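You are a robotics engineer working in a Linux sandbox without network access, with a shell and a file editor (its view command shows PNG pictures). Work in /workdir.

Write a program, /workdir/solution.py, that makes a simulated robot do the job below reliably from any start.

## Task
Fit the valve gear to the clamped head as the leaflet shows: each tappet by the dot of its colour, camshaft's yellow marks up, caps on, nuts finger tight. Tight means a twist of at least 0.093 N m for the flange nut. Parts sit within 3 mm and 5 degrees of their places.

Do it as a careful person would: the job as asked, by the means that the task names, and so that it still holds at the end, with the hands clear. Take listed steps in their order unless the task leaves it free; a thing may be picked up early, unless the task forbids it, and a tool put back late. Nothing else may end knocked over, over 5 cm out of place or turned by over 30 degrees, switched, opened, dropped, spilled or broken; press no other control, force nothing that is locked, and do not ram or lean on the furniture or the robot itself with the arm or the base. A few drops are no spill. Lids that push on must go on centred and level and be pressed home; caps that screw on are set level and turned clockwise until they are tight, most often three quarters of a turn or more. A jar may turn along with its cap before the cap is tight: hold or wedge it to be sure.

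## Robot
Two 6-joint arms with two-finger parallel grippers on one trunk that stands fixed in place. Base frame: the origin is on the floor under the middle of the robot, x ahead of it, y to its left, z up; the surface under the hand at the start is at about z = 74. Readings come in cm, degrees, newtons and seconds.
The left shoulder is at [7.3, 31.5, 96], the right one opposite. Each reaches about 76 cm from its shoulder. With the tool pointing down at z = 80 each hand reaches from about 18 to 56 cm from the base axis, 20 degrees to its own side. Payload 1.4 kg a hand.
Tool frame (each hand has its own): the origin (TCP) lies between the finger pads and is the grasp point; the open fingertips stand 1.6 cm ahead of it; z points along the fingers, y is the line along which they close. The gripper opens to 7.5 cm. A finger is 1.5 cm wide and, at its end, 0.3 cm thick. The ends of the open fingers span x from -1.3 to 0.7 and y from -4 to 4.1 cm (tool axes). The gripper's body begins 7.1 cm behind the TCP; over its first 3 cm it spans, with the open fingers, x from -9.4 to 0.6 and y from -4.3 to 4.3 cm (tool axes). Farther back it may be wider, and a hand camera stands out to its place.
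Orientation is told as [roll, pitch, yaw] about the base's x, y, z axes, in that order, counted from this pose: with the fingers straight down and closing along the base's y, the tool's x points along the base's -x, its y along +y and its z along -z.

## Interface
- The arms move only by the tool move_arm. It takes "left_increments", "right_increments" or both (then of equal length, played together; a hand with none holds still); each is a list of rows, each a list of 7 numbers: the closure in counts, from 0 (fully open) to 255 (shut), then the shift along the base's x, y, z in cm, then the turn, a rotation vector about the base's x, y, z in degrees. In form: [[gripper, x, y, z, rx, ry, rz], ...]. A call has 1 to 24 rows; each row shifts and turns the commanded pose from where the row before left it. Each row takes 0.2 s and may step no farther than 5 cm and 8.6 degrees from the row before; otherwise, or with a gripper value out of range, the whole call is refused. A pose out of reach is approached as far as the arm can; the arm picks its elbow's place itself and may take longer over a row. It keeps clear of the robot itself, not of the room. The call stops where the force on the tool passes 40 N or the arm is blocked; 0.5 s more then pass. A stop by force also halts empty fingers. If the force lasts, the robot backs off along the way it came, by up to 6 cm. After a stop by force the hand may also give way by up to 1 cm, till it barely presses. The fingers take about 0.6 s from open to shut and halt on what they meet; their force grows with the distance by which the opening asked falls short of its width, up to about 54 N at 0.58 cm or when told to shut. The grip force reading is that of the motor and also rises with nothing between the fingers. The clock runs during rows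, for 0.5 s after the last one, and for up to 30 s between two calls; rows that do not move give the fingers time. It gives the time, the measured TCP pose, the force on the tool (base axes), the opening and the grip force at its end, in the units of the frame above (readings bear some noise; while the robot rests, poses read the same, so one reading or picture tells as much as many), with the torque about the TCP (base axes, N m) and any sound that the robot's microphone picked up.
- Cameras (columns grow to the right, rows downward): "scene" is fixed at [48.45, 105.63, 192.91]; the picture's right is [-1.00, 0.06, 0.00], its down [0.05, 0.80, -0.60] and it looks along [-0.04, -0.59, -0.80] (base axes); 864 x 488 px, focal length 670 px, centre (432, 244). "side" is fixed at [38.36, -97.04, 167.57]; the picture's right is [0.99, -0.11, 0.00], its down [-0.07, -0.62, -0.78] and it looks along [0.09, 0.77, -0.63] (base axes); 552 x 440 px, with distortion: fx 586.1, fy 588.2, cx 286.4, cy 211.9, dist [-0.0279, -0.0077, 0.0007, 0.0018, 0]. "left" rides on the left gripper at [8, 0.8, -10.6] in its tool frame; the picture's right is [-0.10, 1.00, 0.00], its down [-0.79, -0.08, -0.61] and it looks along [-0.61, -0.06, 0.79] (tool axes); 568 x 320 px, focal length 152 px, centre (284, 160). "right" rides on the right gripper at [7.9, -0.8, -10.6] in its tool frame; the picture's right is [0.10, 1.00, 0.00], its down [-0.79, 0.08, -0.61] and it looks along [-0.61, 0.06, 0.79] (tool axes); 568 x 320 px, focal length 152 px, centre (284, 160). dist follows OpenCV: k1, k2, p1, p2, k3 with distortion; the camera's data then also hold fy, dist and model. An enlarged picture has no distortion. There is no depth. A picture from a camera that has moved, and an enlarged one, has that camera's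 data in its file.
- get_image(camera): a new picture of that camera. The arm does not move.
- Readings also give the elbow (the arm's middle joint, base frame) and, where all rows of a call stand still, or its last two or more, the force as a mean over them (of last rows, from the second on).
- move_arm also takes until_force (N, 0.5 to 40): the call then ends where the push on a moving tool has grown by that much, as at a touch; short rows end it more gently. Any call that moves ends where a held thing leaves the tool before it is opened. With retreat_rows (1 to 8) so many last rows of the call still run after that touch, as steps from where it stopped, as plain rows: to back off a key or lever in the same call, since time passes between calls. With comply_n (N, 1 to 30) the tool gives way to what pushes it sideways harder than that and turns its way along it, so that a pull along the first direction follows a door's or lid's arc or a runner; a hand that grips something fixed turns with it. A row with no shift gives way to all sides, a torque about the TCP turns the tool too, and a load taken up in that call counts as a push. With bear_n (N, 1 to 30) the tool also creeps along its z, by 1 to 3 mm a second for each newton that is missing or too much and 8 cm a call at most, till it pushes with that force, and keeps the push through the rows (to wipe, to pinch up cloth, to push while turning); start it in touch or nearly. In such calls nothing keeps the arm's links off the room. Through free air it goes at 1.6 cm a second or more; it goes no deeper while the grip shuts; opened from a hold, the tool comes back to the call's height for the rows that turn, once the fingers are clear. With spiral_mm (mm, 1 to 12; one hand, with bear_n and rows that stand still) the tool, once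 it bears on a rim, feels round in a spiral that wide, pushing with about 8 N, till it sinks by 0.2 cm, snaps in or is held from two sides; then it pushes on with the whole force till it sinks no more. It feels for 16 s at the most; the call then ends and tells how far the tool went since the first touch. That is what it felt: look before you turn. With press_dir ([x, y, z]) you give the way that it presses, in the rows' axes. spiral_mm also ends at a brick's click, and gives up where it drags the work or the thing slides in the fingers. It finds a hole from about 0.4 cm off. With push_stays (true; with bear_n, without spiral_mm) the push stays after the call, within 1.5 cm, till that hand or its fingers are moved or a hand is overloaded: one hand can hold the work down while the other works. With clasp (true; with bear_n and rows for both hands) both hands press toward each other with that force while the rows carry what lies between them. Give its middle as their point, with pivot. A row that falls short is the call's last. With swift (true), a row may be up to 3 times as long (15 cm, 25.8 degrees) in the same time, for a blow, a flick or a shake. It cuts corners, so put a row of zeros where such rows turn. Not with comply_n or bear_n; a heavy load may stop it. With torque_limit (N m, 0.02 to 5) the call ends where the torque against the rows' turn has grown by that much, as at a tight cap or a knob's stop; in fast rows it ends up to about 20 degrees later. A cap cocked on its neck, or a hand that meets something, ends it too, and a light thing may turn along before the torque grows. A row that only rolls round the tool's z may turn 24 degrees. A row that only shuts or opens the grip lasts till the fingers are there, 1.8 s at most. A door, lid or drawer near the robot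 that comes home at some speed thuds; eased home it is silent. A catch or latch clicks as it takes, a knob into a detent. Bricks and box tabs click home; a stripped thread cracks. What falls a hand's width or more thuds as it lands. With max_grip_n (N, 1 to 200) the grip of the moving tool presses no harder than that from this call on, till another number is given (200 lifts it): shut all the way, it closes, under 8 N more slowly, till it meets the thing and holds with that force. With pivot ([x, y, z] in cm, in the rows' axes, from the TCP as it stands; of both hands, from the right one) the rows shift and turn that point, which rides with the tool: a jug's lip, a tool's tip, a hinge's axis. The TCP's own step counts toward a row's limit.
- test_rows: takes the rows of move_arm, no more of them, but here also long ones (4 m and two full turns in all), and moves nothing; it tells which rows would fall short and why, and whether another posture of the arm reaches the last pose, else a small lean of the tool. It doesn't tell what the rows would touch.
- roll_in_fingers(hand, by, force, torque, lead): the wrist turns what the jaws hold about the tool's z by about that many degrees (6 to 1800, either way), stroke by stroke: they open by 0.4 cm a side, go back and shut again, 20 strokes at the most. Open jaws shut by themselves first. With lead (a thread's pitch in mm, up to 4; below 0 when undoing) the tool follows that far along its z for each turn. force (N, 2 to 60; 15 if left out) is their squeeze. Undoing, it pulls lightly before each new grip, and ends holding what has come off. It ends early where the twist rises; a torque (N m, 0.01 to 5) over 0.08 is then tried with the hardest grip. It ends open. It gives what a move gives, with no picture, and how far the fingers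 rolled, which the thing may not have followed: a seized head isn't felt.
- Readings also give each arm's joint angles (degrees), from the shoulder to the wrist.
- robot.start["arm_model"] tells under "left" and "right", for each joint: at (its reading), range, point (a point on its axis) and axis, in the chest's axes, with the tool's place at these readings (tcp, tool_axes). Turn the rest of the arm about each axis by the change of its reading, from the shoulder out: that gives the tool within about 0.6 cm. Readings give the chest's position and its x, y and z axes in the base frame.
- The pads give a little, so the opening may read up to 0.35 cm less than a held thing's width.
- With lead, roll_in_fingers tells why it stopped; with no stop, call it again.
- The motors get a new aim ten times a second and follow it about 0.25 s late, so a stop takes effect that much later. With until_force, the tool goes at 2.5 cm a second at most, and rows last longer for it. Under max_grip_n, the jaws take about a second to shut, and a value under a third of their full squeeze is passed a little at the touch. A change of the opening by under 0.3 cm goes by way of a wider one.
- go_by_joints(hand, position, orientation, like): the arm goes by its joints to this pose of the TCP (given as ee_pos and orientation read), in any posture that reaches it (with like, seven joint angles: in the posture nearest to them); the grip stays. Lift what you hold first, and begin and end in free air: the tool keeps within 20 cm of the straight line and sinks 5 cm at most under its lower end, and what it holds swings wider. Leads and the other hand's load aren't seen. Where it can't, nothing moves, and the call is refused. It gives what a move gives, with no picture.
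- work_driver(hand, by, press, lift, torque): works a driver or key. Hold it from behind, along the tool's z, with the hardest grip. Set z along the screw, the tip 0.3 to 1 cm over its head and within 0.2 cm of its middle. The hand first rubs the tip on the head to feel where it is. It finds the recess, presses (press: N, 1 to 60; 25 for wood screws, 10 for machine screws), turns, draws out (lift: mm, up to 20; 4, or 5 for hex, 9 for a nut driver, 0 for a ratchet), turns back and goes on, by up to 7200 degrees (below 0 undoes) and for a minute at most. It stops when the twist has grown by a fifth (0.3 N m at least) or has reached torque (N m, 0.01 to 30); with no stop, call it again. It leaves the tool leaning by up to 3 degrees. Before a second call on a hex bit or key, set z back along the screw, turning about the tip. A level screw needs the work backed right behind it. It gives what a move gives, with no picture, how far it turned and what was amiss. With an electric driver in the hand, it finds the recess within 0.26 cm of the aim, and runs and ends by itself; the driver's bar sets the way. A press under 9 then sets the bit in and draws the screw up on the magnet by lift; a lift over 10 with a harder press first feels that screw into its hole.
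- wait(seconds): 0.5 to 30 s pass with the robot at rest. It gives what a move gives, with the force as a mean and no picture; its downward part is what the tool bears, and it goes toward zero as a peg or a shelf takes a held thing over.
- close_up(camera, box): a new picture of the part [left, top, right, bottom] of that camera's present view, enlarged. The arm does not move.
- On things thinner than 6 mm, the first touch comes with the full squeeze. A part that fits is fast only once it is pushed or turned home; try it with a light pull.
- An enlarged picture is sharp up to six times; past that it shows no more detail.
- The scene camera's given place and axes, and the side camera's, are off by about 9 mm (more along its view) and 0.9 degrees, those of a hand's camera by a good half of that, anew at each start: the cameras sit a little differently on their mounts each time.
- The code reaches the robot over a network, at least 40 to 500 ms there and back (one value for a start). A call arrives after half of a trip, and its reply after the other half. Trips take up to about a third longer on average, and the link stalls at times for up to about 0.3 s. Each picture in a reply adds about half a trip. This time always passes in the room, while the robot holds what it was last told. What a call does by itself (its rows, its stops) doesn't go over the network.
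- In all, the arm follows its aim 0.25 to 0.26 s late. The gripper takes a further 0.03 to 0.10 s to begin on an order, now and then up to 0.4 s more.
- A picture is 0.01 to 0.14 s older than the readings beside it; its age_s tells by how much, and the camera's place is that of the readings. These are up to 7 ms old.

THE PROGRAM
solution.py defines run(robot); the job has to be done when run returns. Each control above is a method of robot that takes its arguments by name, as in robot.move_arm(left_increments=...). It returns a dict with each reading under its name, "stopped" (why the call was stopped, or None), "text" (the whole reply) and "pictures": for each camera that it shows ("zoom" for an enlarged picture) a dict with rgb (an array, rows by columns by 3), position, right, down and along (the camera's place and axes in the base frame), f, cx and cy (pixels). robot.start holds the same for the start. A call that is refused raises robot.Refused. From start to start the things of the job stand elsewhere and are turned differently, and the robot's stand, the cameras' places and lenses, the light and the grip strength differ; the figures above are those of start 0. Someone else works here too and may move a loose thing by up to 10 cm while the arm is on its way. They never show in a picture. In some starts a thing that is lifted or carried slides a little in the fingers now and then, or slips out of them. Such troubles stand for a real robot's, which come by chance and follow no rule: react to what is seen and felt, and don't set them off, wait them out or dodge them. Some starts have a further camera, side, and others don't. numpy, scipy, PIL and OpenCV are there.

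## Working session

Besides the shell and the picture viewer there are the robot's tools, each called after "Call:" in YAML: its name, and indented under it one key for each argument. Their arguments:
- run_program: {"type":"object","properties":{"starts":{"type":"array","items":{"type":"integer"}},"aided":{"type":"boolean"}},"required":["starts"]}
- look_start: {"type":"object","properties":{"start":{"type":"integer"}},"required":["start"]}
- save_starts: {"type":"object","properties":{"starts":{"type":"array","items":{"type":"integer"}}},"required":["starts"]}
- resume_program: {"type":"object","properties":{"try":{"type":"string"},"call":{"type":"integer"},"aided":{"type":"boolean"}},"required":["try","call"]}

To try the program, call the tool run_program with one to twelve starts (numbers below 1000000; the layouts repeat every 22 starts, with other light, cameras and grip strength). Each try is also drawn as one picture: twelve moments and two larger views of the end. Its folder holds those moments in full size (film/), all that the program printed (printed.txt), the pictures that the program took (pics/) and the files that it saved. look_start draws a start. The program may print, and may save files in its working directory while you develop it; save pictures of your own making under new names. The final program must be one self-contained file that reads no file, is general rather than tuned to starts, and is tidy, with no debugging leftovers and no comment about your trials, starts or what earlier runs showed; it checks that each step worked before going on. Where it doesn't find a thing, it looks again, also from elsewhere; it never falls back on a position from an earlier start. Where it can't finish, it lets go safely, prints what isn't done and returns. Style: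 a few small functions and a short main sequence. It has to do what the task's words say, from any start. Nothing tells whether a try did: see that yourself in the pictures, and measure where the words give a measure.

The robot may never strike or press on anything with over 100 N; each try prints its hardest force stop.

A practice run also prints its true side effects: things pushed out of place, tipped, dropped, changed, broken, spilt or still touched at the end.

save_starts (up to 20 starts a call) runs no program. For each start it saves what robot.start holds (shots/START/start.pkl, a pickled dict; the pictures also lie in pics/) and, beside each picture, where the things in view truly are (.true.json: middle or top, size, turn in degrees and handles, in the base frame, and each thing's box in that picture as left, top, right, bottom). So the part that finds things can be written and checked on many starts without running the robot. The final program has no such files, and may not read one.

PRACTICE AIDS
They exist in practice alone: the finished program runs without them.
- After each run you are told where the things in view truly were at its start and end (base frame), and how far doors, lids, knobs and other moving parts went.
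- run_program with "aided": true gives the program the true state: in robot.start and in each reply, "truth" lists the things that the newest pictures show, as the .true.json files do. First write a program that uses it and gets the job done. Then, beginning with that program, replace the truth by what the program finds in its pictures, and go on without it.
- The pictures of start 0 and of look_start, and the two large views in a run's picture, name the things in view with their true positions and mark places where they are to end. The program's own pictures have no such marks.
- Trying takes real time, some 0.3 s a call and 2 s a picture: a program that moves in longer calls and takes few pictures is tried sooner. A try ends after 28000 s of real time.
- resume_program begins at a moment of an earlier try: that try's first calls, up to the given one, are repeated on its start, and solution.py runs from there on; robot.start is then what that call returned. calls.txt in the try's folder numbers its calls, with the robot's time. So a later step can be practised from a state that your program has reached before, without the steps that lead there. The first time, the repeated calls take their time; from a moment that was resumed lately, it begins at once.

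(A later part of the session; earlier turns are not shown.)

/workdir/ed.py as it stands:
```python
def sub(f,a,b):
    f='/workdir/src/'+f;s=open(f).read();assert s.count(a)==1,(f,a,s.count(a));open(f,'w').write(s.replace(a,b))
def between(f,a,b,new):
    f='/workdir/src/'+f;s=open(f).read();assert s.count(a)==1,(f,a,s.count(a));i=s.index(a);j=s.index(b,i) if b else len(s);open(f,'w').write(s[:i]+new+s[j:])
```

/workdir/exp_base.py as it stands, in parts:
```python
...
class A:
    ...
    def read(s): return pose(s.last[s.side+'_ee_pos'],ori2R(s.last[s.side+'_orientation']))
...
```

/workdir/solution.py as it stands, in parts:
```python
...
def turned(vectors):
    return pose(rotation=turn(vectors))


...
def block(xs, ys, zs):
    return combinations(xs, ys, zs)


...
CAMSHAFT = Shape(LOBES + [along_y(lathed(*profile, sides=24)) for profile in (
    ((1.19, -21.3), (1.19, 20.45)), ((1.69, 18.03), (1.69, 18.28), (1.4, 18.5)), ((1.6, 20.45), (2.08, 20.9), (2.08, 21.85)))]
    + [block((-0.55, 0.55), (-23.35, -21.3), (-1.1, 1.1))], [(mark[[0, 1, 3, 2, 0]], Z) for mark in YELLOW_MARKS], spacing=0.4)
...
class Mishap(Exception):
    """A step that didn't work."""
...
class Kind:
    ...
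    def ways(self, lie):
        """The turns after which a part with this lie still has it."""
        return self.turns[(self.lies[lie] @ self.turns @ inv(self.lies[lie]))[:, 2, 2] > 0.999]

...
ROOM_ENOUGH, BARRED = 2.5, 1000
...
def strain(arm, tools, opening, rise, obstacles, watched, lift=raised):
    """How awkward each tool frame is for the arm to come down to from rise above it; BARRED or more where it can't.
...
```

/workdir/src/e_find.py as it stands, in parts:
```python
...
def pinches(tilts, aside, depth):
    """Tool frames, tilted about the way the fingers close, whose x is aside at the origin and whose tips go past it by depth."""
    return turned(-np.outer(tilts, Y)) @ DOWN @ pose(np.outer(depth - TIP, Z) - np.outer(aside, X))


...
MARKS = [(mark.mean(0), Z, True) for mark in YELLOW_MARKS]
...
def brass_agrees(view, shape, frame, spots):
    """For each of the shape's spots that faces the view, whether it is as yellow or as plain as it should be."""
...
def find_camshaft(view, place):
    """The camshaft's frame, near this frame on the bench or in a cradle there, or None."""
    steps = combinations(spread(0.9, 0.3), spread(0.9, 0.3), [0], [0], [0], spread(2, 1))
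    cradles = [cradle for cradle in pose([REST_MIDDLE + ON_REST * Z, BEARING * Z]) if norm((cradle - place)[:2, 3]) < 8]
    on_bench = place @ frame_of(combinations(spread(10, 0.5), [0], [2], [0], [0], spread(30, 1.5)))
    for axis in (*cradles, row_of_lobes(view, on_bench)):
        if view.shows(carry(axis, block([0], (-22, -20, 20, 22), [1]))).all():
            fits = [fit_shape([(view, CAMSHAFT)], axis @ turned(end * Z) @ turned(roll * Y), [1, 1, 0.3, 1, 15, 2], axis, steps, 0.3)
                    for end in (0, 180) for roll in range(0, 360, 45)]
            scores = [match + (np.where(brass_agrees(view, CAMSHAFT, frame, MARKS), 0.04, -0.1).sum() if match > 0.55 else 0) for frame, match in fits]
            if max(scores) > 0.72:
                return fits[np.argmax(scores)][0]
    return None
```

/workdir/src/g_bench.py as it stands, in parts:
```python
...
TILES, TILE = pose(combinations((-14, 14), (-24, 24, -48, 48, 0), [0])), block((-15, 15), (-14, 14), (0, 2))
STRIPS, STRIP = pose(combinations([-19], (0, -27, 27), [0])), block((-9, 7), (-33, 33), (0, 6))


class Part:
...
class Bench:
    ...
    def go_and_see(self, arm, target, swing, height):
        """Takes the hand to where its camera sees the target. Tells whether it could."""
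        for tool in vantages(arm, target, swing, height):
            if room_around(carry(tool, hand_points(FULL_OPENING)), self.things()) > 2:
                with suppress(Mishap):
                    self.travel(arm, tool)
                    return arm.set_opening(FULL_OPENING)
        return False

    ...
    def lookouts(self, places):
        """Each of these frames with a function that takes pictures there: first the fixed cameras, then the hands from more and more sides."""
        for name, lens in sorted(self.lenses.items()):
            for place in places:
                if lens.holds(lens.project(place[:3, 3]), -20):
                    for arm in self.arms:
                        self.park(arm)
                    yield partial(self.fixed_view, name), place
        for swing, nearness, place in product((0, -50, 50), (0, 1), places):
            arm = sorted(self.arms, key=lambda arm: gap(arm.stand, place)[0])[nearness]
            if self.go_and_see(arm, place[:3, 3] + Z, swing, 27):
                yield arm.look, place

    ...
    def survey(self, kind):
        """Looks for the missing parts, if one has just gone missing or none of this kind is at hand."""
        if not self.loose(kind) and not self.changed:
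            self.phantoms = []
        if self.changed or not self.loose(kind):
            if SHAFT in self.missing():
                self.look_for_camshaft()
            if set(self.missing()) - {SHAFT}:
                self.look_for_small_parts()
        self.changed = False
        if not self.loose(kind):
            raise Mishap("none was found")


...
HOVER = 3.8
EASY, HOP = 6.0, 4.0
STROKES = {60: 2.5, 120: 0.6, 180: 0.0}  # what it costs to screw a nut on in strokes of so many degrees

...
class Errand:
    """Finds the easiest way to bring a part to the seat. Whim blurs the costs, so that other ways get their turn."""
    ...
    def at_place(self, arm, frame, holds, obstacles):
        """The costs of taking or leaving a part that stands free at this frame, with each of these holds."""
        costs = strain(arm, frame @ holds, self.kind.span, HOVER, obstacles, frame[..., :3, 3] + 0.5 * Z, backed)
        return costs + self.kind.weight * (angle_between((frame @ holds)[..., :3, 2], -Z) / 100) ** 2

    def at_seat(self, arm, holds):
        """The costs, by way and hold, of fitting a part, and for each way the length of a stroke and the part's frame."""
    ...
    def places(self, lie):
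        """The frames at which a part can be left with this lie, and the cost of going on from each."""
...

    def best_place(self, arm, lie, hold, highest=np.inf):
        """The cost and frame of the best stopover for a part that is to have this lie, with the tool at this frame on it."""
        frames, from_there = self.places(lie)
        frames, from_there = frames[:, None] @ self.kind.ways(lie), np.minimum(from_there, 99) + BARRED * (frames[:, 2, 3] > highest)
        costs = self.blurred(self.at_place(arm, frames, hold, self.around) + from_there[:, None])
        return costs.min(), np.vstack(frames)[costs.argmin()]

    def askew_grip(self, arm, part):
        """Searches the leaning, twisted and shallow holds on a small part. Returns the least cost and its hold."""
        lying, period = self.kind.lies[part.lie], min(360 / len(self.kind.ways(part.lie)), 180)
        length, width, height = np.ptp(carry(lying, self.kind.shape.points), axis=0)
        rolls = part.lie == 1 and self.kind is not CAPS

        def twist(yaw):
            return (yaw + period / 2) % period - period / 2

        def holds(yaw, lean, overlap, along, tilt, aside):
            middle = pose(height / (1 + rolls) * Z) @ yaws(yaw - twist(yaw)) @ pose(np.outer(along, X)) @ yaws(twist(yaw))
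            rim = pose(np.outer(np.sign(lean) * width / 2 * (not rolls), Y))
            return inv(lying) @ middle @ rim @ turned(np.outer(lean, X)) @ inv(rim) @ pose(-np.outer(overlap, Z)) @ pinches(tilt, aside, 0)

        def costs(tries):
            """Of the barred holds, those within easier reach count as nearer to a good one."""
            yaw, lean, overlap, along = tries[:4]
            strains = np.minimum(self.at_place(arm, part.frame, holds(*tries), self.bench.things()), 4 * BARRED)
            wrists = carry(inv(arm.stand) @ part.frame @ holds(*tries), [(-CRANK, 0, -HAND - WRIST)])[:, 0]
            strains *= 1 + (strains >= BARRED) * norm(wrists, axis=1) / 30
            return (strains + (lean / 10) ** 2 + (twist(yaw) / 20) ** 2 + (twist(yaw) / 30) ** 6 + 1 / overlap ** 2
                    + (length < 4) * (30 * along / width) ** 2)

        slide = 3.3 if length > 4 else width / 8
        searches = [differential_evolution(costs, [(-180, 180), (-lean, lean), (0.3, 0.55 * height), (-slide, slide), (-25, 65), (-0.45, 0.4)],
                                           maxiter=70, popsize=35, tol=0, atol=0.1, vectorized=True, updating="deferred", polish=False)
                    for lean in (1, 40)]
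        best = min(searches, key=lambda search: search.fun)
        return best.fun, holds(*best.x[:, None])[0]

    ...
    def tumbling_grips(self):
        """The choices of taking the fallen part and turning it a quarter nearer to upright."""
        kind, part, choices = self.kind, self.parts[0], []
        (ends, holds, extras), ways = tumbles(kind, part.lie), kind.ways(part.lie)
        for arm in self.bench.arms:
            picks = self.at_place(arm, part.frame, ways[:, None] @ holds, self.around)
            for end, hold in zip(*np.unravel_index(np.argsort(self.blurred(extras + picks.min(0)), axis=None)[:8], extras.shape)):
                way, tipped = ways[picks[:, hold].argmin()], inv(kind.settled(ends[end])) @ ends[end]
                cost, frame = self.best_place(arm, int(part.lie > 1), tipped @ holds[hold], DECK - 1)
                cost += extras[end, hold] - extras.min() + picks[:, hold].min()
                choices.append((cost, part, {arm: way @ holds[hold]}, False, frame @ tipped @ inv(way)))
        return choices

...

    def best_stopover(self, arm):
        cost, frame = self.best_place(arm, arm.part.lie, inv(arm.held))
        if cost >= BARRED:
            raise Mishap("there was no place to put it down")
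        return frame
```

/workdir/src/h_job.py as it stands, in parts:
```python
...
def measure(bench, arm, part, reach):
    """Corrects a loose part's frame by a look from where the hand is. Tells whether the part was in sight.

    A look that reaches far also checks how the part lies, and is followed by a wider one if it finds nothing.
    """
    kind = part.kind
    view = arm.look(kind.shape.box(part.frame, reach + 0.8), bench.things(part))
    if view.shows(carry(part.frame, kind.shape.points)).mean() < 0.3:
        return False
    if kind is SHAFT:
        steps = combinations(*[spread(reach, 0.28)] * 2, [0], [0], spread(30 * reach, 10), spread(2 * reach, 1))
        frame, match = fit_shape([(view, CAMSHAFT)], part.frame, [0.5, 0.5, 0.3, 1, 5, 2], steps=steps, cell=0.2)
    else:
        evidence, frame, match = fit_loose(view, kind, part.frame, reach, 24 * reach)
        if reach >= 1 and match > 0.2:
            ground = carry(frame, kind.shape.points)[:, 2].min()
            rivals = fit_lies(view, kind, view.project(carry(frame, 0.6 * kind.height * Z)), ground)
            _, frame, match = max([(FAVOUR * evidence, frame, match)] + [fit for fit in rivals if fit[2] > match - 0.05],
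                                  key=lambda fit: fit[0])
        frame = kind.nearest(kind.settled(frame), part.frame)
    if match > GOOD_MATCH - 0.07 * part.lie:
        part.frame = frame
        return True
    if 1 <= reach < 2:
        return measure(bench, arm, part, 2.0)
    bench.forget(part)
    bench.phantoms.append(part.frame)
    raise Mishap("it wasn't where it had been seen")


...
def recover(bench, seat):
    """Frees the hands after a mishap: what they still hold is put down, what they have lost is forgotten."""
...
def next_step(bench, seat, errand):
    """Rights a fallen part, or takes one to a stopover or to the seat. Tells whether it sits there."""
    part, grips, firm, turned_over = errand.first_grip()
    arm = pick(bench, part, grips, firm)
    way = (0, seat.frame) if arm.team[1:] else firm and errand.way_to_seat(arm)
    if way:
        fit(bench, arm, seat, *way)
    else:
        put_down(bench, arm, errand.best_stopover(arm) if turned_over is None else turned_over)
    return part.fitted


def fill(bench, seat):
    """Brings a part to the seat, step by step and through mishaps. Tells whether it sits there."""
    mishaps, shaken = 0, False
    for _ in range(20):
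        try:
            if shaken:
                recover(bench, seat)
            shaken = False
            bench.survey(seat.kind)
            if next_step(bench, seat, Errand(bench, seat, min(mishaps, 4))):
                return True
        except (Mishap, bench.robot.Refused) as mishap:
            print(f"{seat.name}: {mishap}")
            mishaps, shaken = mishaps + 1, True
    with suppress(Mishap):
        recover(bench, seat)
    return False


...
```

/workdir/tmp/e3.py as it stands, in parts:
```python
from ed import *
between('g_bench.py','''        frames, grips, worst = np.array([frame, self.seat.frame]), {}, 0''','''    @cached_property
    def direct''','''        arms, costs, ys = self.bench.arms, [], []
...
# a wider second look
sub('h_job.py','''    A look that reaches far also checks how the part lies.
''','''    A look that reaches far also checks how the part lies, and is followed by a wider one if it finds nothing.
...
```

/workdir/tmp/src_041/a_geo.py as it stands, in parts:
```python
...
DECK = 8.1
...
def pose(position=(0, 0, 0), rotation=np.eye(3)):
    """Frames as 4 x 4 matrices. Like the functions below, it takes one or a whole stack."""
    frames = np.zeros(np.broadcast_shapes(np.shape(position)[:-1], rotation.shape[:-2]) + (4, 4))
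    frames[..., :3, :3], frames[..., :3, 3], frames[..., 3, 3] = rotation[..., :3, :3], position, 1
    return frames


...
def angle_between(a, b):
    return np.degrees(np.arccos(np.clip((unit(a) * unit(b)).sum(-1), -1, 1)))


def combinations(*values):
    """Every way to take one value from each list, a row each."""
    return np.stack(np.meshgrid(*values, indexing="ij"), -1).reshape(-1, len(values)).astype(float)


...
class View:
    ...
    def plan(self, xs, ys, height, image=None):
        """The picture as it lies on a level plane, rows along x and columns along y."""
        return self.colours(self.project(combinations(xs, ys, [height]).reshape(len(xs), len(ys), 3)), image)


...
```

```bash
cd /workdir; cat src/a_geo.py; cat mk.py; cat trace_job.py
```

```text
"""Fits tappets, camshaft, caps and nuts to the clamped cylinder head.

Lengths are in cm and angles in degrees. The world frame is the head's own: its origin lies on the
bench under the head's middle, y runs along the bores away from the red fork, and z points up.
Every picture is placed in that frame by the dots and bolt holes on the head's deck.
"""
from contextlib import suppress
from functools import cached_property, lru_cache, partial
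from itertools import product

import cv2
import numpy as np
from numpy.linalg import inv, norm
from scipy.optimize import differential_evolution, least_squares
from scipy.spatial import ConvexHull
from scipy.spatial.transform import Rotation

# ---------------------------------------------------------------- dimensions

BENCH_IN_BASE = 74.0
DECK = 8.1
BORES = np.array([-16.0, -11.9, -6.7, -2.6, 2.6, 6.7, 11.9, 16.0])
DOTS = np.array([(-3.0, y, DECK) for y in BORES])
BOLT_HOLES = np.array([(x, y, DECK) for x in (-4.8, 4.8) for y in (-16.6, -9.3, -3, 3, 9.3, 16.6)])
PEDESTALS = (0.0, -19.5, 19.5)
TAPPET_SEAT, BEARING = DECK - 1.7, DECK + 2.9
STUD_X, STUD_TOP = 2.7, DECK + 5.85
X, Y, Z = np.eye(3)


# ---------------------------------------------------------------- poses

def unit(v):
    return v / norm(v, axis=-1, keepdims=True)


def turn(vectors):
    """The rotation matrices of rotation vectors."""
    vectors = np.array(vectors, float)
    return Rotation.from_rotvec(vectors.reshape(-1, 3), degrees=True).as_matrix().reshape(vectors.shape + (3,))


def turn_of(frames):
    vectors = Rotation.from_matrix(frames[..., :3, :3].reshape(-1, 3, 3)).as_rotvec(degrees=True)
    return vectors.reshape(frames.shape[:-2] + (3,))


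def pose(position=(0, 0, 0), rotation=np.eye(3)):
    """Frames as 4 x 4 matrices. Like the functions below, it takes one or a whole stack."""
    frames = np.zeros(np.broadcast_shapes(np.shape(position)[:-1], rotation.shape[:-2]) + (4, 4))
    frames[..., :3, :3], frames[..., :3, 3], frames[..., 3, 3] = rotation[..., :3, :3], position, 1
    return frames


def raised(frames, height):
    return pose(np.multiply.outer(height, Z)) @ frames


def backed(tools, distance):
    """Tool frames drawn up and a little back along the fingers, without moving the way that these close."""
    return pose(distance * unit(Z - tools[..., 2:3, 1] * tools[..., :3, 1] - 0.3 * tools[..., :3, 2])) @ tools


def turned(vectors):
    return pose(rotation=turn(vectors))


def levelled(frame):
    """The frame with its z straight up."""
    return pose(frame[:3, 3], turn(np.degrees(np.arctan2(frame[1, 0] - frame[0, 1], frame[0, 0] + frame[1, 1])) * Z))


def frame_of(step):
    """The frame of six numbers: a shift and a rotation vector."""
    return pose(step[..., :3], turn(step[..., 3:]))


def step_of(frames):
    return np.concatenate([frames[..., :3, 3], turn_of(frames)], -1)


def carry(frames, points):
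    shifts = frames[:3, 3] if frames.ndim == 2 else frames[..., None, :3, 3]
    return np.asarray(points, float) @ np.swapaxes(frames[..., :3, :3], -1, -2) + shifts


def gap(a, b):
    """Distance and angle between frames."""
    step = step_of(inv(a) @ b)
    return norm(step[..., :3], axis=-1), norm(step[..., 3:], axis=-1)


def angle_between(a, b):
    return np.degrees(np.arccos(np.clip((unit(a) * unit(b)).sum(-1), -1, 1)))


def combinations(*values):
    """Every way to take one value from each list, a row each."""
    return np.stack(np.meshgrid(*values, indexing="ij"), -1).reshape(-1, len(values)).astype(float)


def spread(reach, step):
    return np.arange(-reach, reach + step / 2, step)


# ---------------------------------------------------------------- pictures

class View:
    """A picture, its camera's frame, and the shapes with their frames that screen things from it."""

    def __init__(self, picture):
        self.rgb = picture["rgb"].astype(np.float32)
        self.f, self.centre = picture["f"], np.array([picture["cx"], picture["cy"]])
        self.size = np.array(self.rgb.shape[1::-1])
        u, _, v = np.linalg.svd(np.array([picture[axis] for axis in ("right", "down", "along")]).T)
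        self.frame, self.screens = pose(picture["position"], u @ v), []
        shades = np.log(self.rgb + 20) @ np.float32([[0.33, 1.2, -0.7], [0.34, 0, 1.4], [0.33, -1.2, -0.7]])
        self.shades = {0: cv2.GaussianBlur(shades, (0, 0), 0.8)}

    @property
    def eye(self):
        return self.frame[:3, 3]

    @cached_property
    def bench_and_brass(self):
        """Which pixels have the bench's blue, and which the yellow of brass and of the camshaft's marks."""
        red, _, blue = cv2.split(cv2.GaussianBlur(self.rgb, (0, 0), 1.2))
        blueness = (blue - red) / (blue + red + 30)
        places = self.at_height(combinations(*[np.linspace(0.04, 0.96, 20)] * 2) * self.size, 0)
        places = places[(np.abs(places[:, :2]) < (27, 60)).all(1) & self.shows(places)]
        bench = (np.percentile(self.colours(self.project(places)[None], blueness), 60) if len(places) > 12
                 else np.median(blueness) + 0.12)
        return blueness > bench - 0.065, blueness < bench - 0.37

    def project(self, points, frame=None):
        local = carry(inv(self.frame if frame is None else frame), points)
        return self.centre + self.f * local[..., :2] / np.maximum(local[..., 2:], 1e-3)

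    def at_height(self, pixels, height):
        flat = (np.asarray(pixels, float) - self.centre) / self.f
        rays = np.concatenate([flat, np.ones_like(flat[..., :1])], -1) @ self.frame[:3, :3].T
        return self.eye + rays * (height - self.eye[2]) / np.minimum(rays[..., 2:], -1e-3)

    def pixel_at(self, points):
        """The size of a pixel at about these points."""
        return np.mean(np.abs((points - self.eye) @ self.frame[:3, 2])) / self.f

    def holds(self, pixels, border=3):
        return ((pixels > border) & (pixels < self.size - border)).all(-1)

    def shows(self, points, swell=0.08):
        shown = self.holds(self.project(points))
        for shape, frame in self.screens:
            shown[shown] = ~shape.hides(frame, self.eye, points[shown], swell)
        return shown

    def softened(self, length, points):
        """Brightness and hue, blurred by about this length at those points."""
        level = int(max(0, round(2 * np.log2(length / self.pixel_at(points)))))
        if level not in self.shades:
            self.shades[level] = cv2.GaussianBlur(self.shades[0], (0, 0), 0.8 * 2 ** (level / 2))
        return self.shades[level]

    def colours(self, pixels, image=None):
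        """The colours at a two-dimensional array of pixel places."""
        places = np.clip(pixels - 0.5, -9, 9999).astype(np.float32)
        return cv2.remap(self.rgb if image is None else image, places, None, cv2.INTER_LINEAR,
                         borderMode=cv2.BORDER_REPLICATE)

    def plan(self, xs, ys, height, image=None):
        """The picture as it lies on a level plane, rows along x and columns along y."""
        return self.colours(self.project(combinations(xs, ys, [height]).reshape(len(xs), len(ys), 3)), image)


def greenness(rgb):
    return (rgb[..., 1] - (rgb[..., 0] + rgb[..., 2]) / 2) / (rgb.sum(-1) / 3 + 25)


def peak(scores):
    """The place of a score map's highest value, to a fraction of a cell, and that value."""
    at = np.array(np.unravel_index(scores.argmax(), scores.shape))
    if (at == 0).any() or (at == np.array(scores.shape) - 1).any():
        return at.astype(float), 0.0
    top = scores[tuple(at)]
    before, after = (np.array([scores[tuple(at + way * step)] for step in np.eye(2, dtype=int)]) for way in (-1, 1))
    return at + 0.5 * (before - after) / np.minimum(before + after - 2 * top, -1e-9), top


# ---------------------------------------------------------------- placing a camera by the head

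def disc_scores(view, cell, margin):
    """How much each spot of the deck looks like a bolt hole and like a dot, and the spots' x and y."""
    xs, ys = np.arange(-6 - margin, 6 + margin, cell), np.arange(-18 - margin, 18 + margin, cell)
    deck = view.plan(xs, ys, DECK)
    maps = []
    for image, radius, half, least in ((np.log(deck.max(-1) + 20), 0.5, 0.75, 0.06), (greenness(deck), 0.7, 0.8, 0.04)):
        n = int(round(half / cell))
        distance = np.hypot(*np.mgrid[-n:n + 1, -n:n + 1]) * cell
        disc = np.clip((distance - radius) / 0.12, -0.5, 0.5).astype(np.float32)
        disc = (disc - disc.mean()) / disc.std() / disc.size
        box = (2 * n + 1,) * 2
        contrast = np.sqrt(np.maximum(cv2.blur(image ** 2, box) - cv2.blur(image, box) ** 2, least ** 2))
        maps.append(cv2.filter2D(image, -1, disc) / contrast)
    return maps, xs, ys


def deck_marks(view, reach, least):
    """The deck's discs found within reach of where the view expects them: their places and their pixels."""
    cell = 0.05 if reach < 0.5 else 0.1
    maps, xs, ys = disc_scores(view, cell, reach + 0.3)
    n = int(round(reach / cell))
    places, pixels = [], []
    for scores, discs in zip(maps, (BOLT_HOLES, DOTS)):
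        for disc in discs:
            i, j = np.abs(xs - disc[0]).argmin() - n, np.abs(ys - disc[1]).argmin() - n
            at, score = peak(scores[i:i + 2 * n + 1, j:j + 2 * n + 1])
            pixel = view.project([xs[i] + at[0] * cell, ys[j] + at[1] * cell, DECK])
            if score > least and view.holds(pixel, 4):
                places.append(disc)
                pixels.append(pixel)
    return np.reshape(places, (-1, 3)), np.reshape(pixels, (-1, 2))


def slide_onto_deck(view, reach):
    """Shifts and turns the view's camera to where the deck's discs match best."""
    maps, xs, ys = disc_scores(view, 0.1, reach + 5)
    maps = [cv2.GaussianBlur(cv2.dilate(np.maximum(m - 0.5, 0), np.ones((7, 7))), (0, 0), 2)[::2, ::2].copy() for m in maps]
    cell, n = 0.2, int(reach / 0.2)
    steps = combinations([0], [0], spread(3, 1.5), spread(6, 3), spread(6, 3), spread(8, 2))
    moves = pose(DECK * Z) @ frame_of(steps) @ pose(-DECK * Z)
    totals = np.zeros((len(moves), 2 * n + 1, 2 * n + 1), np.float32)
    for scores, discs in zip(maps, (BOLT_HOLES, DOTS)):
        seen = view.at_height(view.project(carry(moves, discs)), DECK)[..., :2]
        corners = np.clip(np.round((seen - (xs[0], ys[0])) / cell) - n, 0, np.array(scores.shape) - 2 * n - 1)
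        for total, places in zip(totals, corners.astype(int)):
            for i, j in places:
                total += scores[i:i + 2 * n + 1, j:j + 2 * n + 1]
    best, i, j = np.unravel_index(totals.argmax(), totals.shape)
    view.frame = inv(pose([(i - n) * cell, (j - n) * cell, 0]) @ moves[best]) @ view.frame


def place_view(view, doubt):
    """Corrects the view's frame by the deck; doubt is how far off the deck may seem. Returns the marks used."""
    guess = view.frame
    if doubt > 1:
        slide_onto_deck(view, doubt)
    slack = np.array([doubt] * 3 + [2 * doubt] * 3)
    for reach, least, noise in ((0.9, 0.65, 0.15), (0.6, 0.7, 0.06), (0.3, 0.8, 0.02), (0.2, 0.8, 0.012))[doubt <= 1:]:
        places, pixels = deck_marks(view, reach, least)
        if len(places) < 4:
            break
        scale = norm(places - view.eye, axis=1, keepdims=True) / view.f

        so_far = step_of(inv(guess) @ view.frame)

        def misses(more):
            off = (view.project(places, guess @ frame_of(so_far + more)) - pixels) * scale / noise
            return np.r_[off.ravel(), (so_far + more) / slack]

        fit = least_squares(misses, np.zeros(6), loss="cauchy", f_scale=2)
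        view.frame = guess @ frame_of(so_far + fit.x)
        good = norm(fit.fun[:-6].reshape(-1, 2), axis=1) < 5
    else:
        if good.sum() >= 5 and np.ptp(places[good, 0]) > 1:
            return places[good], pixels[good]
    view.frame = guess
    return None
"""Development: writes solution.py as the sources plus the tracing wrapper. `mk.py final` leaves the wrapper out."""
import sys,dev
src=dev.load()
if sys.argv[1:]!=['final']:
    extra=open(sys.argv[1]).read() if sys.argv[1:] else 'main=None\n'
    src+='''

_job=run
'''+extra+'''
class _Globals:
    def __getattr__(s,k): return _job if k=='run' else globals()[k]
    def __setattr__(s,k,v): globals()[k]=v
def run(robot):
    import sys;sys.path.insert(0,'/workdir')
    import trace_job
    trace_job.traced(robot,_Globals(),main)
'''
open('solution.py','w').write(src)
"""Development only: runs the job with a log and annotated pictures."""
import sys,time,os,pickle,traceback,importlib.util,shutil
sys.path.insert(0,'/workdir')
import numpy as np,cv2
np.set_printoptions(precision=2,suppress=True,linewidth=220)
RAW=[0]
class Proxy:
    def __init__(s,robot,log): s._r=robot;s.n=0;s.start=robot.start;s.Refused=robot.Refused;s.last=robot.start;s.log=log
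    def __getattr__(s,k):
        if k.startswith('_'): raise AttributeError(k)
        f=getattr(s._r,k)
        def g(**kw):
            s.n+=1
            try: r=f(**kw)
            except s.Refused as e: s.log('!!REFUSED',k,e);raise
            if 'time' in r:
                s.last=r
                said=[l for l in r['text'].split('\n') if ':' not in l[:24] and 'joints allow' not in l or 'sound' in l or 'heard' in l]
                if said or r.get('stopped'): s.log('!!',r.get('stopped'),said)
            return r
        return g
def traced(robot,L,main=None,pictures=True):
    out=open('log.txt','w',buffering=1);t0=time.time();fits=[];os.makedirs('keep',exist_ok=True)
    def log(*a): print('%d %.0fs'%(R.n,R.last['time']),*a,file=out)
    R=Proxy(robot,log);L.log=log;L.RAW=RAW;L.print=lambda *a:(log('##',*a),print(R.n,*a))
    S=L.step_of;inv=np.linalg.inv
    f0=L.fit_shape
    def fit_shape(sights,guess,*a,**k):
        F,m=f0(sights,guess,*a,**k);fits.append((sights[0],guess,F,m));del fits[:-4];return F,m
    L.fit_shape=fit_shape
    def snap(tag,fit,raw=False):
        (v,shape),g,F,m=fit
        im=(255*(v.rgb/255)**.7).astype(np.uint8)
        for u in v.project(L.edges_seen(v,shape,F)[0]): cv2.circle(im,tuple(((u-.5)*16).astype(int).tolist()),14,(255,0,0),-1,16,4)
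        if pictures: cv2.imwrite(f'keep/{R.n:04d}_{tag}.jpg',im[...,::-1],[1,80])
        if raw or m<.6 or RAW[0] and tag=='measure': pickle.dump(dict(rgb=v.rgb.astype(np.uint8),f=v.f,centre=v.centre,frame=v.frame,guess=g,fit=F,screens=[(names.get(id(s),'hand'),fr) for s,fr in v.screens],shape=names.get(id(shape))),open(f'keep/{R.n:04d}_{tag}.pkl','wb'))
    names={id(getattr(L,n)):n for n in('TAPPET','CAP','NUT','CAMSHAFT','HEAD','REST','LEAFLET_STAND','TRUNK','PEDESTAL','CAPPED')}
    def wrap(owner,name,after,before=None):
        f=getattr(owner,name)
        def g(*a,**k):
            fits.clear();c=before(*a,**k) if before else None;r='RAISED'
            try: r=f(*a,**k);return r
            finally:
                try: after(r,c,*a,**k)
                except Exception: log('trace error',traceback.format_exc()[-300:])
        setattr(owner,name,g)
    def show(tag):
        if fits: snap(tag,max(fits,key=lambda f:f[3]))
        return ' '.join('%.2f'%f[3] for f in fits)
    first=[]
    l0=L.fit_loose
    def fit_loose(*a):
        r=l0(*a);first.append(fits[-1]);return r
    L.fit_loose=fit_loose
    def measured(r,c,b,a,p,reach):
        if first: fits[:]=first[:1]
        log('  measure',r,S(inv(c)@p.frame),show('measure'),'lie',p.lie,'rival %.2f'%max([f[3] for f in first[1:]],default=0))
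    wrap(L,'measure',measured,lambda b,a,p,reach:(first.clear(),p.frame)[1])
    def identified(r,c,v,kinds,pixel,blobs):
        f=max(first,key=lambda f:f[3]) if r is None or r=='RAISED' else min(first,key=lambda f:(f[0][1] is not r[0].shape,L.gap(r[0].nearest(r[0].settled(f[2]),r[1]),r[1])[1],-f[3]))
        odd=r is None or r[0].stance(r[1])[0]
        if odd or R.n>200: log('  identify',r and r[0].name,r and r[0].stance(r[1])[0],S(f[2]),'%.2f'%f[3]);snap('identify',f,True)
    wrap(L,'identify',identified,lambda *a:first.clear())
    B=L.pose(L.BITE)
    wrap(L,'refit',lambda r,c,b,a:log('  refit',r or '',S(inv(B)@a.held@inv(c)@B),show('refit'),'open',[m.opening for m in a.team]),lambda b,a:a.held.copy())
    wrap(L,'take_bearings',lambda r,c,b,a,s:log('  bearings',('landmark '+show('landmark')) if fits else 'deck' if len(a.sights)>c[1] else 'NONE',(a.tool-c[0])[:3,3]),lambda b,a,s:(a.tool,len(a.sights)))
    wrap(L,'look_at_fit',lambda r,c,b,a,s,p:log('  seen',S(inv(s.frame)@fits[-1][2]),show('seen')))
    wrap(L,'press_home',lambda r,c,b,a,s,p:log('  felt',r if isinstance(r,str) else round(r,2)))
    wrap(L,'height_over',lambda r,c,a,f:log('  sunk',*[(S(inv(f)@m.tool@m.held),'F',m.force) for m in a.team]))
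    wrap(L.Arm,'glide',lambda r,c,a,T,*x:log('  glide',r or '',R.n-c,(a.tool-T)[:3,3],*([a.force,a.joints] if r else [])),lambda *a:R.n)
    wrap(L,'pick',lambda r,c,b,p,G,firm:log('  picked',r if isinstance(r,str) else '',[a.opening for a in G]),lambda b,p,G,firm:[log(' PICK',a.side,p.kind.name,'lie',p.lie,S(p.frame),'firm' if firm else 'loose','lean %.0f'%L.angle_between((p.frame@g)[:3,2],-L.Z),a.joints_at(p.frame@g).round()) for a,g in G.items()])
    wrap(L,'put_down',lambda r,c,b,a,f:log('  put',r or ''),lambda b,a,f:log(' PUT',S(f)))
    wrap(L,'fit',lambda r,c,b,a,s,arc,f:log('  fitted',r or ''),lambda b,a,s,arc,f:log(' FIT',arc,a.joints_at(f@inv(a.held)).round()))
    wrap(L,'let_go',lambda *a:None,lambda a,o:log('  let go at',S(a.tool@a.held),a.opening,R.last[a.side+'_wrist_torque']))
    wrap(L,'fill',lambda r,c,b,s:log('DONE' if r is True else 'FAILED',s.name,'real %.0f cpu %.0f'%(time.time()-t0,time.process_time())),lambda b,s:log('SEAT',s.name))
    wrap(L.Bench,'set_up',lambda r,c,b:log('set up',b.head,S(b.leaflet),r if isinstance(r,str) else [k.name[0] for k in r]))
    wrap(L.Bench,'survey',lambda r,c,b,k:R.n>c and log('survey',' '.join('%s%s(%.1f,%.1f)'%(p.kind.name[:3],p.lie or '',*p.frame[:2,3]) for p in b.parts if not p.fitted),'missing',[k.name for k in b.missing()]),lambda b,k:R.n)
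    try: (main or L.run)(R)
    finally: log('end real %.0f cpu %.0f'%(time.time()-t0,time.process_time()))
```

```bash
cd /workdir; grep -h -A12 "PUT \[ *-4\.[16]" runs/03[0-9]_*/log.txt runs/04[01]_*/log.txt | grep "PUT\|measure\|##\|picked\|PICK" | cut -c1-150 | head -60; grep -h "##" runs/041_*/log.txt | cut -d' ' -f3- | sed 's/ at x.*:/:/' | sort | uniq -c | sort -rn
```

```text
109 162s  PUT [ -4.1  -6.    8.1   0.    0.  100. ]
118 178s  PICK left camshaft lie 0 [-17.16   0.16   3.73   0.08  -0.    -0.03] firm lean 27 [-32.  16. 143.  -5.   3.  62.]
118 178s  PICK right camshaft lie 0 [-17.16   0.16   3.73   0.08  -0.    -0.03] firm lean 25 [ 47.  27. 126.   9. -19. -45.]
121 183s   measure True [ 0.27 -0.2   0.11  0.02 -0.22  0.1 ] 0.84
123 186s   measure True [ 0.04  0.    0.04 -0.17 -0.42  0.02] 0.84
130 197s   measure True [-0.11  0.17 -0.09  0.3  -0.1   0.04] 0.85
132 199s   measure True [ 0.12 -0.08  0.04  0.21  0.38 -0.11] 0.86
649 1010s  PUT [ -4.6 -13.    8.1  -0.   -0.  -90. ]
662 1033s  PICK left cap lie 0 [ -4.63 -12.94   8.1   -0.    -0.   -90.  ] firm lean 20 [-53.  47.  69.  50. -15.  38.]
668 1046s   measure True [ 0.02  0.12 -0.06  0.    0.    0.6 ] 0.88 lie 0 rival 0.88
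670 1050s   measure True [-0.05  0.15 -0.03  0.    0.    0.23] 0.83 lie 0 rival 0.00
676 1059s   picked  [1.7]
1628 2842s  PUT [  -4.6    6.     8.1   -0.    -0.  -150. ]
1641 2866s  PICK left nut lie 0 [  -4.55    5.94    8.1    -0.     -0.   -150.  ] firm lean 15 [-40.  27. 102.  48.  11. -67.]
1647 2880s   measure True [-0.15  0.02  0.02  0.    0.    0.3 ] 0.87 lie 0 rival 0.87
1649 2884s   measure True [-0.13 -0.04  0.01  0.    0.    0.19] 0.88 lie 0 rival 0.00
1656 2894s   picked  [1.19]
408 713s  PUT [ -4.1  -6.    8.1   0.    0.  160. ]
419 735s  PICK right silver tappet lie 0 [ -4.27  -5.94   8.1    0.     0.   -30.  ] firm lean 10 [23. 44. 76. 59. 10. 88.]
425 749s   measure True [ 0.12 -0.05  0.09  0.    0.   -0.  ] 0.71 lie 0 rival 0.74
427 753s   measure True [ 0.08 -0.01 -0.11  0.    0.    0.  ] 0.71 lie 0 rival 0.00
433 764s   picked  [2.96]
128 204s  PUT [ -4.1   6.    8.1   0.    0.  160. ]
110 200s  PUT [ -4.1  -6.    8.1   0.    0.  140. ]
112 232s  PUT [ -4.1  -6.    8.1   0.    0.  160. ]
129 248s  PUT [ -4.1   6.    8.1   0.    0.  160. ]
     20 ## cap: the fingers didn't close on it properly
     19 ## camshaft: none was found
     10 ## The valve gear is fitted.
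      3 ## cap: it wasn't where it had been seen
      3 ## camshaft: something was in the hand's way
      3 ## black tappet: it wasn't where it had been seen
      2 ## cap: the held thing left the tool; the commanded pose is now the measured one
      2 ## cap: it stood differently from how it had seemed
      2 ## black tappet: it stood differently from how it had seemed
      1 ## silver tappet: the held thing left the tool; the commanded pose is now the measured one
      1 ## silver tappet: the force on the tool passed its limit at 40 N (the readings are from after the stop); the commanded pose is now the measured one
      1 ## silver tappet: it wouldn't go in
      1 ## silver tappet: it slipped
      1 ## nut: it wasn't where it had been seen
      1 ## nut: it stood differently from how it had seemed
      1 ## cap: none was found
      1 ## camshaft: the held thing left the tool; the commanded pose is now the measured one
      1 ## Not done: cap at x = 0, y = 19.5; nut at x = 2.7, y = 0; nut at x = -2.7, y = 0; nut at x = 2.7, y = -19.5; nut at x = -2.7, y = -19.5; nut at x = 2.7, y = 19.5; nut at x = -2.7, y = 19.5
      1 ## Not done: camshaft at x = 0, y = 0; cap at x = 0, y = 0; cap at x = 0, y = -19.5; cap at x = 0, y = 19.5; nut at x = 2.7, y = 0; nut at x = -2.7, y = 0; nut at x = 2.7, y = -19.5; nut at x = -2.7, y = -19.5; nut at x = 2.7, y = 19.5; nut at x = -2.7, y = 19.5
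```

```bash
cd /workdir; cp -r src tmp/src_042; cat > tmp/e43.py <<'E'
from ed import *
sub('g_bench.py','''        costs = strain(arm, frame @ holds, self.kind.span, HOVER, obstacles, frame[..., :3, 3] + 0.5 * Z, backed)
        return costs + self.kind.weight * (angle_between((frame @ holds)[..., :3, 2], -Z) / 100) ** 2
''','''        costs = strain(arm, frame @ holds, self.kind.span, HOVER, obstacles, frame[..., :3, 3] + 0.5 * Z, backed)
        lean, lever = angle_between((frame @ holds)[..., :3, 2], -Z), norm((frame - arm.stand)[..., :2, 3], axis=-1)
        return costs + self.kind.weight * ((lean / 100) ** 2 + np.maximum(lever - LONGEST_LEVER, 0) / 4)
''')
sub('g_bench.py','''EASY, HOP = 6.0, 4.0
''','''EASY, HOP = 6.0, 4.0  # the cost of a way that needs no second thought, and what a stopover adds
LONGEST_LEVER = 55  # how far from its shoulder an arm lifts the camshaft with ease
''')
sub('g_bench.py','''    def best_place(self, arm, lie, hold, highest=np.inf):
        """The cost and frame of the best stopover for a part that is to have this lie, with the tool at this frame on it."""
        frames, from_there = self.places(lie)
        frames, from_there = frames[:, None] @ self.kind.ways(lie), np.minimum(from_there, 99) + BARRED * (frames[:, 2, 3] > highest)
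''','''    def best_place(self, arm, lie, hold, firm):
        """The cost and frame of the best stopover for a part that is to have this lie, with the tool at this frame on it.

        Only a firm hold is exact enough for the narrow places on the deck.
        """
        frames, from_there = self.places(lie)
        from_there = np.minimum(from_there, 99) + BARRED * (frames[:, 2, 3] == DECK) * (not firm)
        frames = frames[:, None] @ self.kind.ways(lie)
''')
sub('g_bench.py','tipped @ holds[hold], DECK - 1)','tipped @ holds[hold], False)')
sub('g_bench.py','''    def best_stopover(self, arm):
        cost, frame = self.best_place(arm, arm.part.lie, inv(arm.held))
''','''    def best_stopover(self, arm, firm=True):
        cost, frame = self.best_place(arm, arm.part.lie, inv(arm.held), firm)
''')
sub('h_job.py','errand.best_stopover(arm) if turned_over','errand.best_stopover(arm, firm) if turned_over')
sub('g_bench.py','raise Mishap("none was found")','raise Mishap(NOT_FOUND)')
sub('g_bench.py','''STRIPS, STRIP = pose(combinations([-19], (0, -27, 27), [0])), block((-9, 7), (-33, 33), (0, 6))
''','''STRIPS, STRIP = pose(combinations([-19], (0, -27, 27), [0])), block((-9, 7), (-33, 33), (0, 6))
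NOT_FOUND = "none was found"
''')
between('h_job.py','    mishaps, shaken = 0, False','    with suppress(Mishap):\n        recover','''    mishaps, shaken = [], False
    for _ in range(20):
        try:
            if shaken:
                recover(bench, seat)
            shaken = False
            bench.survey(seat.kind)
            if next_step(bench, seat, Errand(bench, seat, min(len(mishaps), 4))):
                return True
        except (Mishap, bench.robot.Refused) as mishap:
            print(f"{seat.name}: {mishap}")
            mishaps, shaken = [*mishaps, str(mishap)], True
            if mishaps.count(NOT_FOUND) > 3:
                break
''')
sub('a_geo.py','''doubt is how far off the deck may seem. Returns the marks used."""''','''doubt is how far off the deck may seem. Tells whether it could."""''')
sub('a_geo.py','''            return places[good], pixels[good]
    view.frame = guess
    return None''','''            return True
    view.frame = guess
    return False''')
sub('a_geo.py','''        scale = norm(places - view.eye, axis=1, keepdims=True) / view.f

        so_far =''','''        scale = norm(places - view.eye, axis=1, keepdims=True) / view.f
        so_far =''')
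sub('a_geo.py','def plan(self, xs, ys, height, image=None):','def plan(self, xs, ys, height):')
sub('a_geo.py','.reshape(len(xs), len(ys), 3)), image)','.reshape(len(xs), len(ys), 3)))')
E
cat ed.py; PYTHONPATH=. python3 tmp/e43.py; grep -n "\.plan(" src/*.py; python3 mk.py final; sed -n '/^def fill/,/^def seats/p' solution.py; python3 - <<'E'
import ast,re
src=open('solution.py').read()
t=ast.parse(src)
names=set()
for n in ast.walk(t):
    if isinstance(n,(ast.FunctionDef,ast.ClassDef)): names.add(n.name)
    if isinstance(n,ast.Name) and isinstance(n.ctx,ast.Store): names.add(n.id)
    if isinstance(n,ast.Attribute) and isinstance(n.ctx,ast.Store): names.add(n.attr)
    if isinstance(n,ast.arg): names.add(n.arg)
    if isinstance(n,ast.alias): names.add(n.asname or n.name)
print([n for n in names if len(re.findall(r'\b'+n+r'\b',src))<2])
print([(i+1,len(l)) for i,l in enumerate(src.split('\n')) if len(l)>135])
E
```

```text
def sub(f,a,b):
    f='/workdir/src/'+f;s=open(f).read();assert s.count(a)==1,(f,a,s.count(a));open(f,'w').write(s.replace(a,b))
def between(f,a,b,new):
    f='/workdir/src/'+f;s=open(f).read();assert s.count(a)==1,(f,a,s.count(a));i=s.index(a);j=s.index(b,i) if b else len(s);open(f,'w').write(s[:i]+new+s[j:])
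src/a_geo.py:194:    deck = view.plan(xs, ys, DECK)
src/e_find.py:102:        green = (greenness(view.plan(xs, ys, BENCH_IN_BASE + DECK)) > 0.18).astype(np.float32)
def fill(bench, seat):
    """Brings a part to the seat, step by step and through mishaps. Tells whether it sits there."""
    mishaps, shaken = [], False
    for _ in range(20):
        try:
            if shaken:
                recover(bench, seat)
            shaken = False
            bench.survey(seat.kind)
            if next_step(bench, seat, Errand(bench, seat, min(len(mishaps), 4))):
                return True
        except (Mishap, bench.robot.Refused) as mishap:
            print(f"{seat.name}: {mishap}")
            mishaps, shaken = [*mishaps, str(mishap)], True
            if mishaps.count(NOT_FOUND) > 3:
                break
    with suppress(Mishap):
        recover(bench, seat)
    return False


def seats_in_order(dots):
['run']
[(967, 151), (1245, 143), (1443, 139), (1455, 143)]
```

```bash
cd /workdir; cat > tmp/e44.py <<'E'
from ed import *
sub('e_find.py','''            scores = [match + (np.where(brass_agrees(view, CAMSHAFT, frame, MARKS), 0.04, -0.1).sum() if match > 0.55 else 0) for frame, match in fits]
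''','''            scores = [match + (np.where(brass_agrees(view, CAMSHAFT, frame, MARKS), 0.04, -0.1).sum() if match > 0.55 else 0)
                      for frame, match in fits]
''')
sub('g_bench.py','''        """Each of these frames with a function that takes pictures there: first the fixed cameras, then the hands from more and more sides."""
''','''        """Each of these frames with a function that takes pictures there: the fixed cameras, then the hands from all sides."""
''')
sub('g_bench.py','''            return inv(lying) @ middle @ rim @ turned(np.outer(lean, X)) @ inv(rim) @ pose(-np.outer(overlap, Z)) @ pinches(tilt, aside, 0)
''','''            leaning = rim @ turned(np.outer(lean, X)) @ inv(rim)
            return inv(lying) @ middle @ leaning @ pose(-np.outer(overlap, Z)) @ pinches(tilt, aside, 0)
''')
between('g_bench.py','        searches = [differential_evolution','        best = min(searches','''        bounds = [[(-180, 180), (-lean, lean), (0.3, 0.55 * height), (-slide, slide), (-25, 65), (-0.45, 0.4)] for lean in (1, 40)]
        searches = [differential_evolution(costs, box, maxiter=70, popsize=35, tol=0, atol=0.1, vectorized=True,
                                           updating="deferred", polish=False) for box in bounds]
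''')
E
PYTHONPATH=. python3 tmp/e44.py; python3 mk.py final; (timeout 500 python3 plan_test.py 4 14 > tmp/p1.out 2>&1 &  timeout 500 python3 plan_test.py 2 11 16 > tmp/p2.out 2>&1; wait); cat tmp/p1.out tmp/p2.out; python3 mk.py final; tail -22 solution.py
```

```text
4 [53.5  5. ] |bla L |bla L |bla L |bla L |sil L |sil L (-17,18,0) R |sil L |sil L |cam R~-14/0.32 (-17,0,4)[  0. -60.   0.] L~29/0.12 (-17,0,4)[  0. -15.   0.] BOTH |cap R |cap R (-17,-18,0) L |cap R |nut L 60 |nut R 60 |nut L 120 |nut R (-23,-18,0) L 180 |nut R 120 |nut R 120 47s
14 [48.5  5. ] |bla L |bla L |bla L |bla L |sil L |sil L |sil L |sil L |cam L (-11,32,2)[0. 0. 0.] L |cap R |cap R (-17,18,0) L |cap R~-3/0.60 (-2,-37,0) R |nut L 120 |nut L 120 |nut L 120 |nut R~0/0.34 (-23,-18,0) L 180 |nut R 120 |nut R 180 189s
2 [38.5  0. ] |bla L |bla L |bla L |bla L |sil L |sil L |sil L |sil L |cam L~-15/0.47 (-11,32,2)[0. 0. 0.] L |cap R |cap R |cap R |nut R 120 |nut R 180 |nut R 60 |nut R (-5,6,8) L 180 |nut R 180 |nut R 180 45s
11 [ 48.5 -20. ] |bla R |bla R |bla R |bla L |sil R |sil R |sil L (-20,29,0) R |sil L |cam R |cap R |cap R |cap R~-19/0.23 (-11,-37,0) R |nut R 120 |nut R 180 |nut R 120 |nut R (-11,-29,0) R 120 |nut R 120 |nut R 180 62s
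16 [48.5 10. ] |bla L |bla L |bla L |bla L |sil L |sil L |sil L |sil L |cam L |cap R |cap R (-17,-18,0) L |cap R |nut L 120 |nut R 60 |nut L 120 |nut R (-17,-18,0) L 180 |nut R 120 |nut R 180 43s
    bearings = [pose((0, y, BEARING)) for y in PEDESTALS]
    return ([Seat(kind, (0, y, TAPPET_SEAT)) for kind in (BLACK, SILVER) for y, dot in zip(BORES, dots) if dot is kind]
            + [Seat(SHAFT, (0, 0, BEARING))]
            + [Seat(CAPS, bearing[:3, 3], (PEDESTAL, bearing)) for bearing in bearings]
            + [Seat(NUTS, carry(bearing, (x, 0, CAPS.height)), (CAPPED, bearing)) for bearing in bearings for x in (STUD_X, -STUD_X)])


def run(robot):
    bench = Bench(robot)
    try:
        seats = seats_in_order(bench.set_up())
    except Mishap as mishap:
        print(f"Nothing is done: {mishap}.")
        return
    while seats and fill(bench, seats[0]):
        seats.pop(0)
    for arm in bench.arms:
        with suppress(Mishap):
            if arm.part:
                set_down_here(arm)
            bench.park(arm)
    print("Not done: " + "; ".join(seat.name for seat in seats) if seats else "The valve gear is fitted.")
```

```bash
cd /workdir; cat > tmp/e45.py <<'E'
from ed import *
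sub('h_job.py','''    except Mishap as mishap:
        print(f"Nothing''','''    except (Mishap, robot.Refused) as mishap:
        print(f"Nothing''')
sub('h_job.py','''        with suppress(Mishap):
            if arm.part:''','''        with suppress(Mishap, robot.Refused):
            if arm.part:''')
sub('h_job.py','''    with suppress(Mishap):
        recover(bench, seat)''','''    with suppress(Mishap, bench.robot.Refused):
        recover(bench, seat)''')
E
PYTHONPATH=. python3 tmp/e45.py; python3 mk.py final; python3 -c "import solution"; grep -n "trace\|open(" solution.py; cp -r src tmp/src_043; df -h /workdir | tail -1
```

```text
/dev/vda        252G  9.4G   72G  12% /
```

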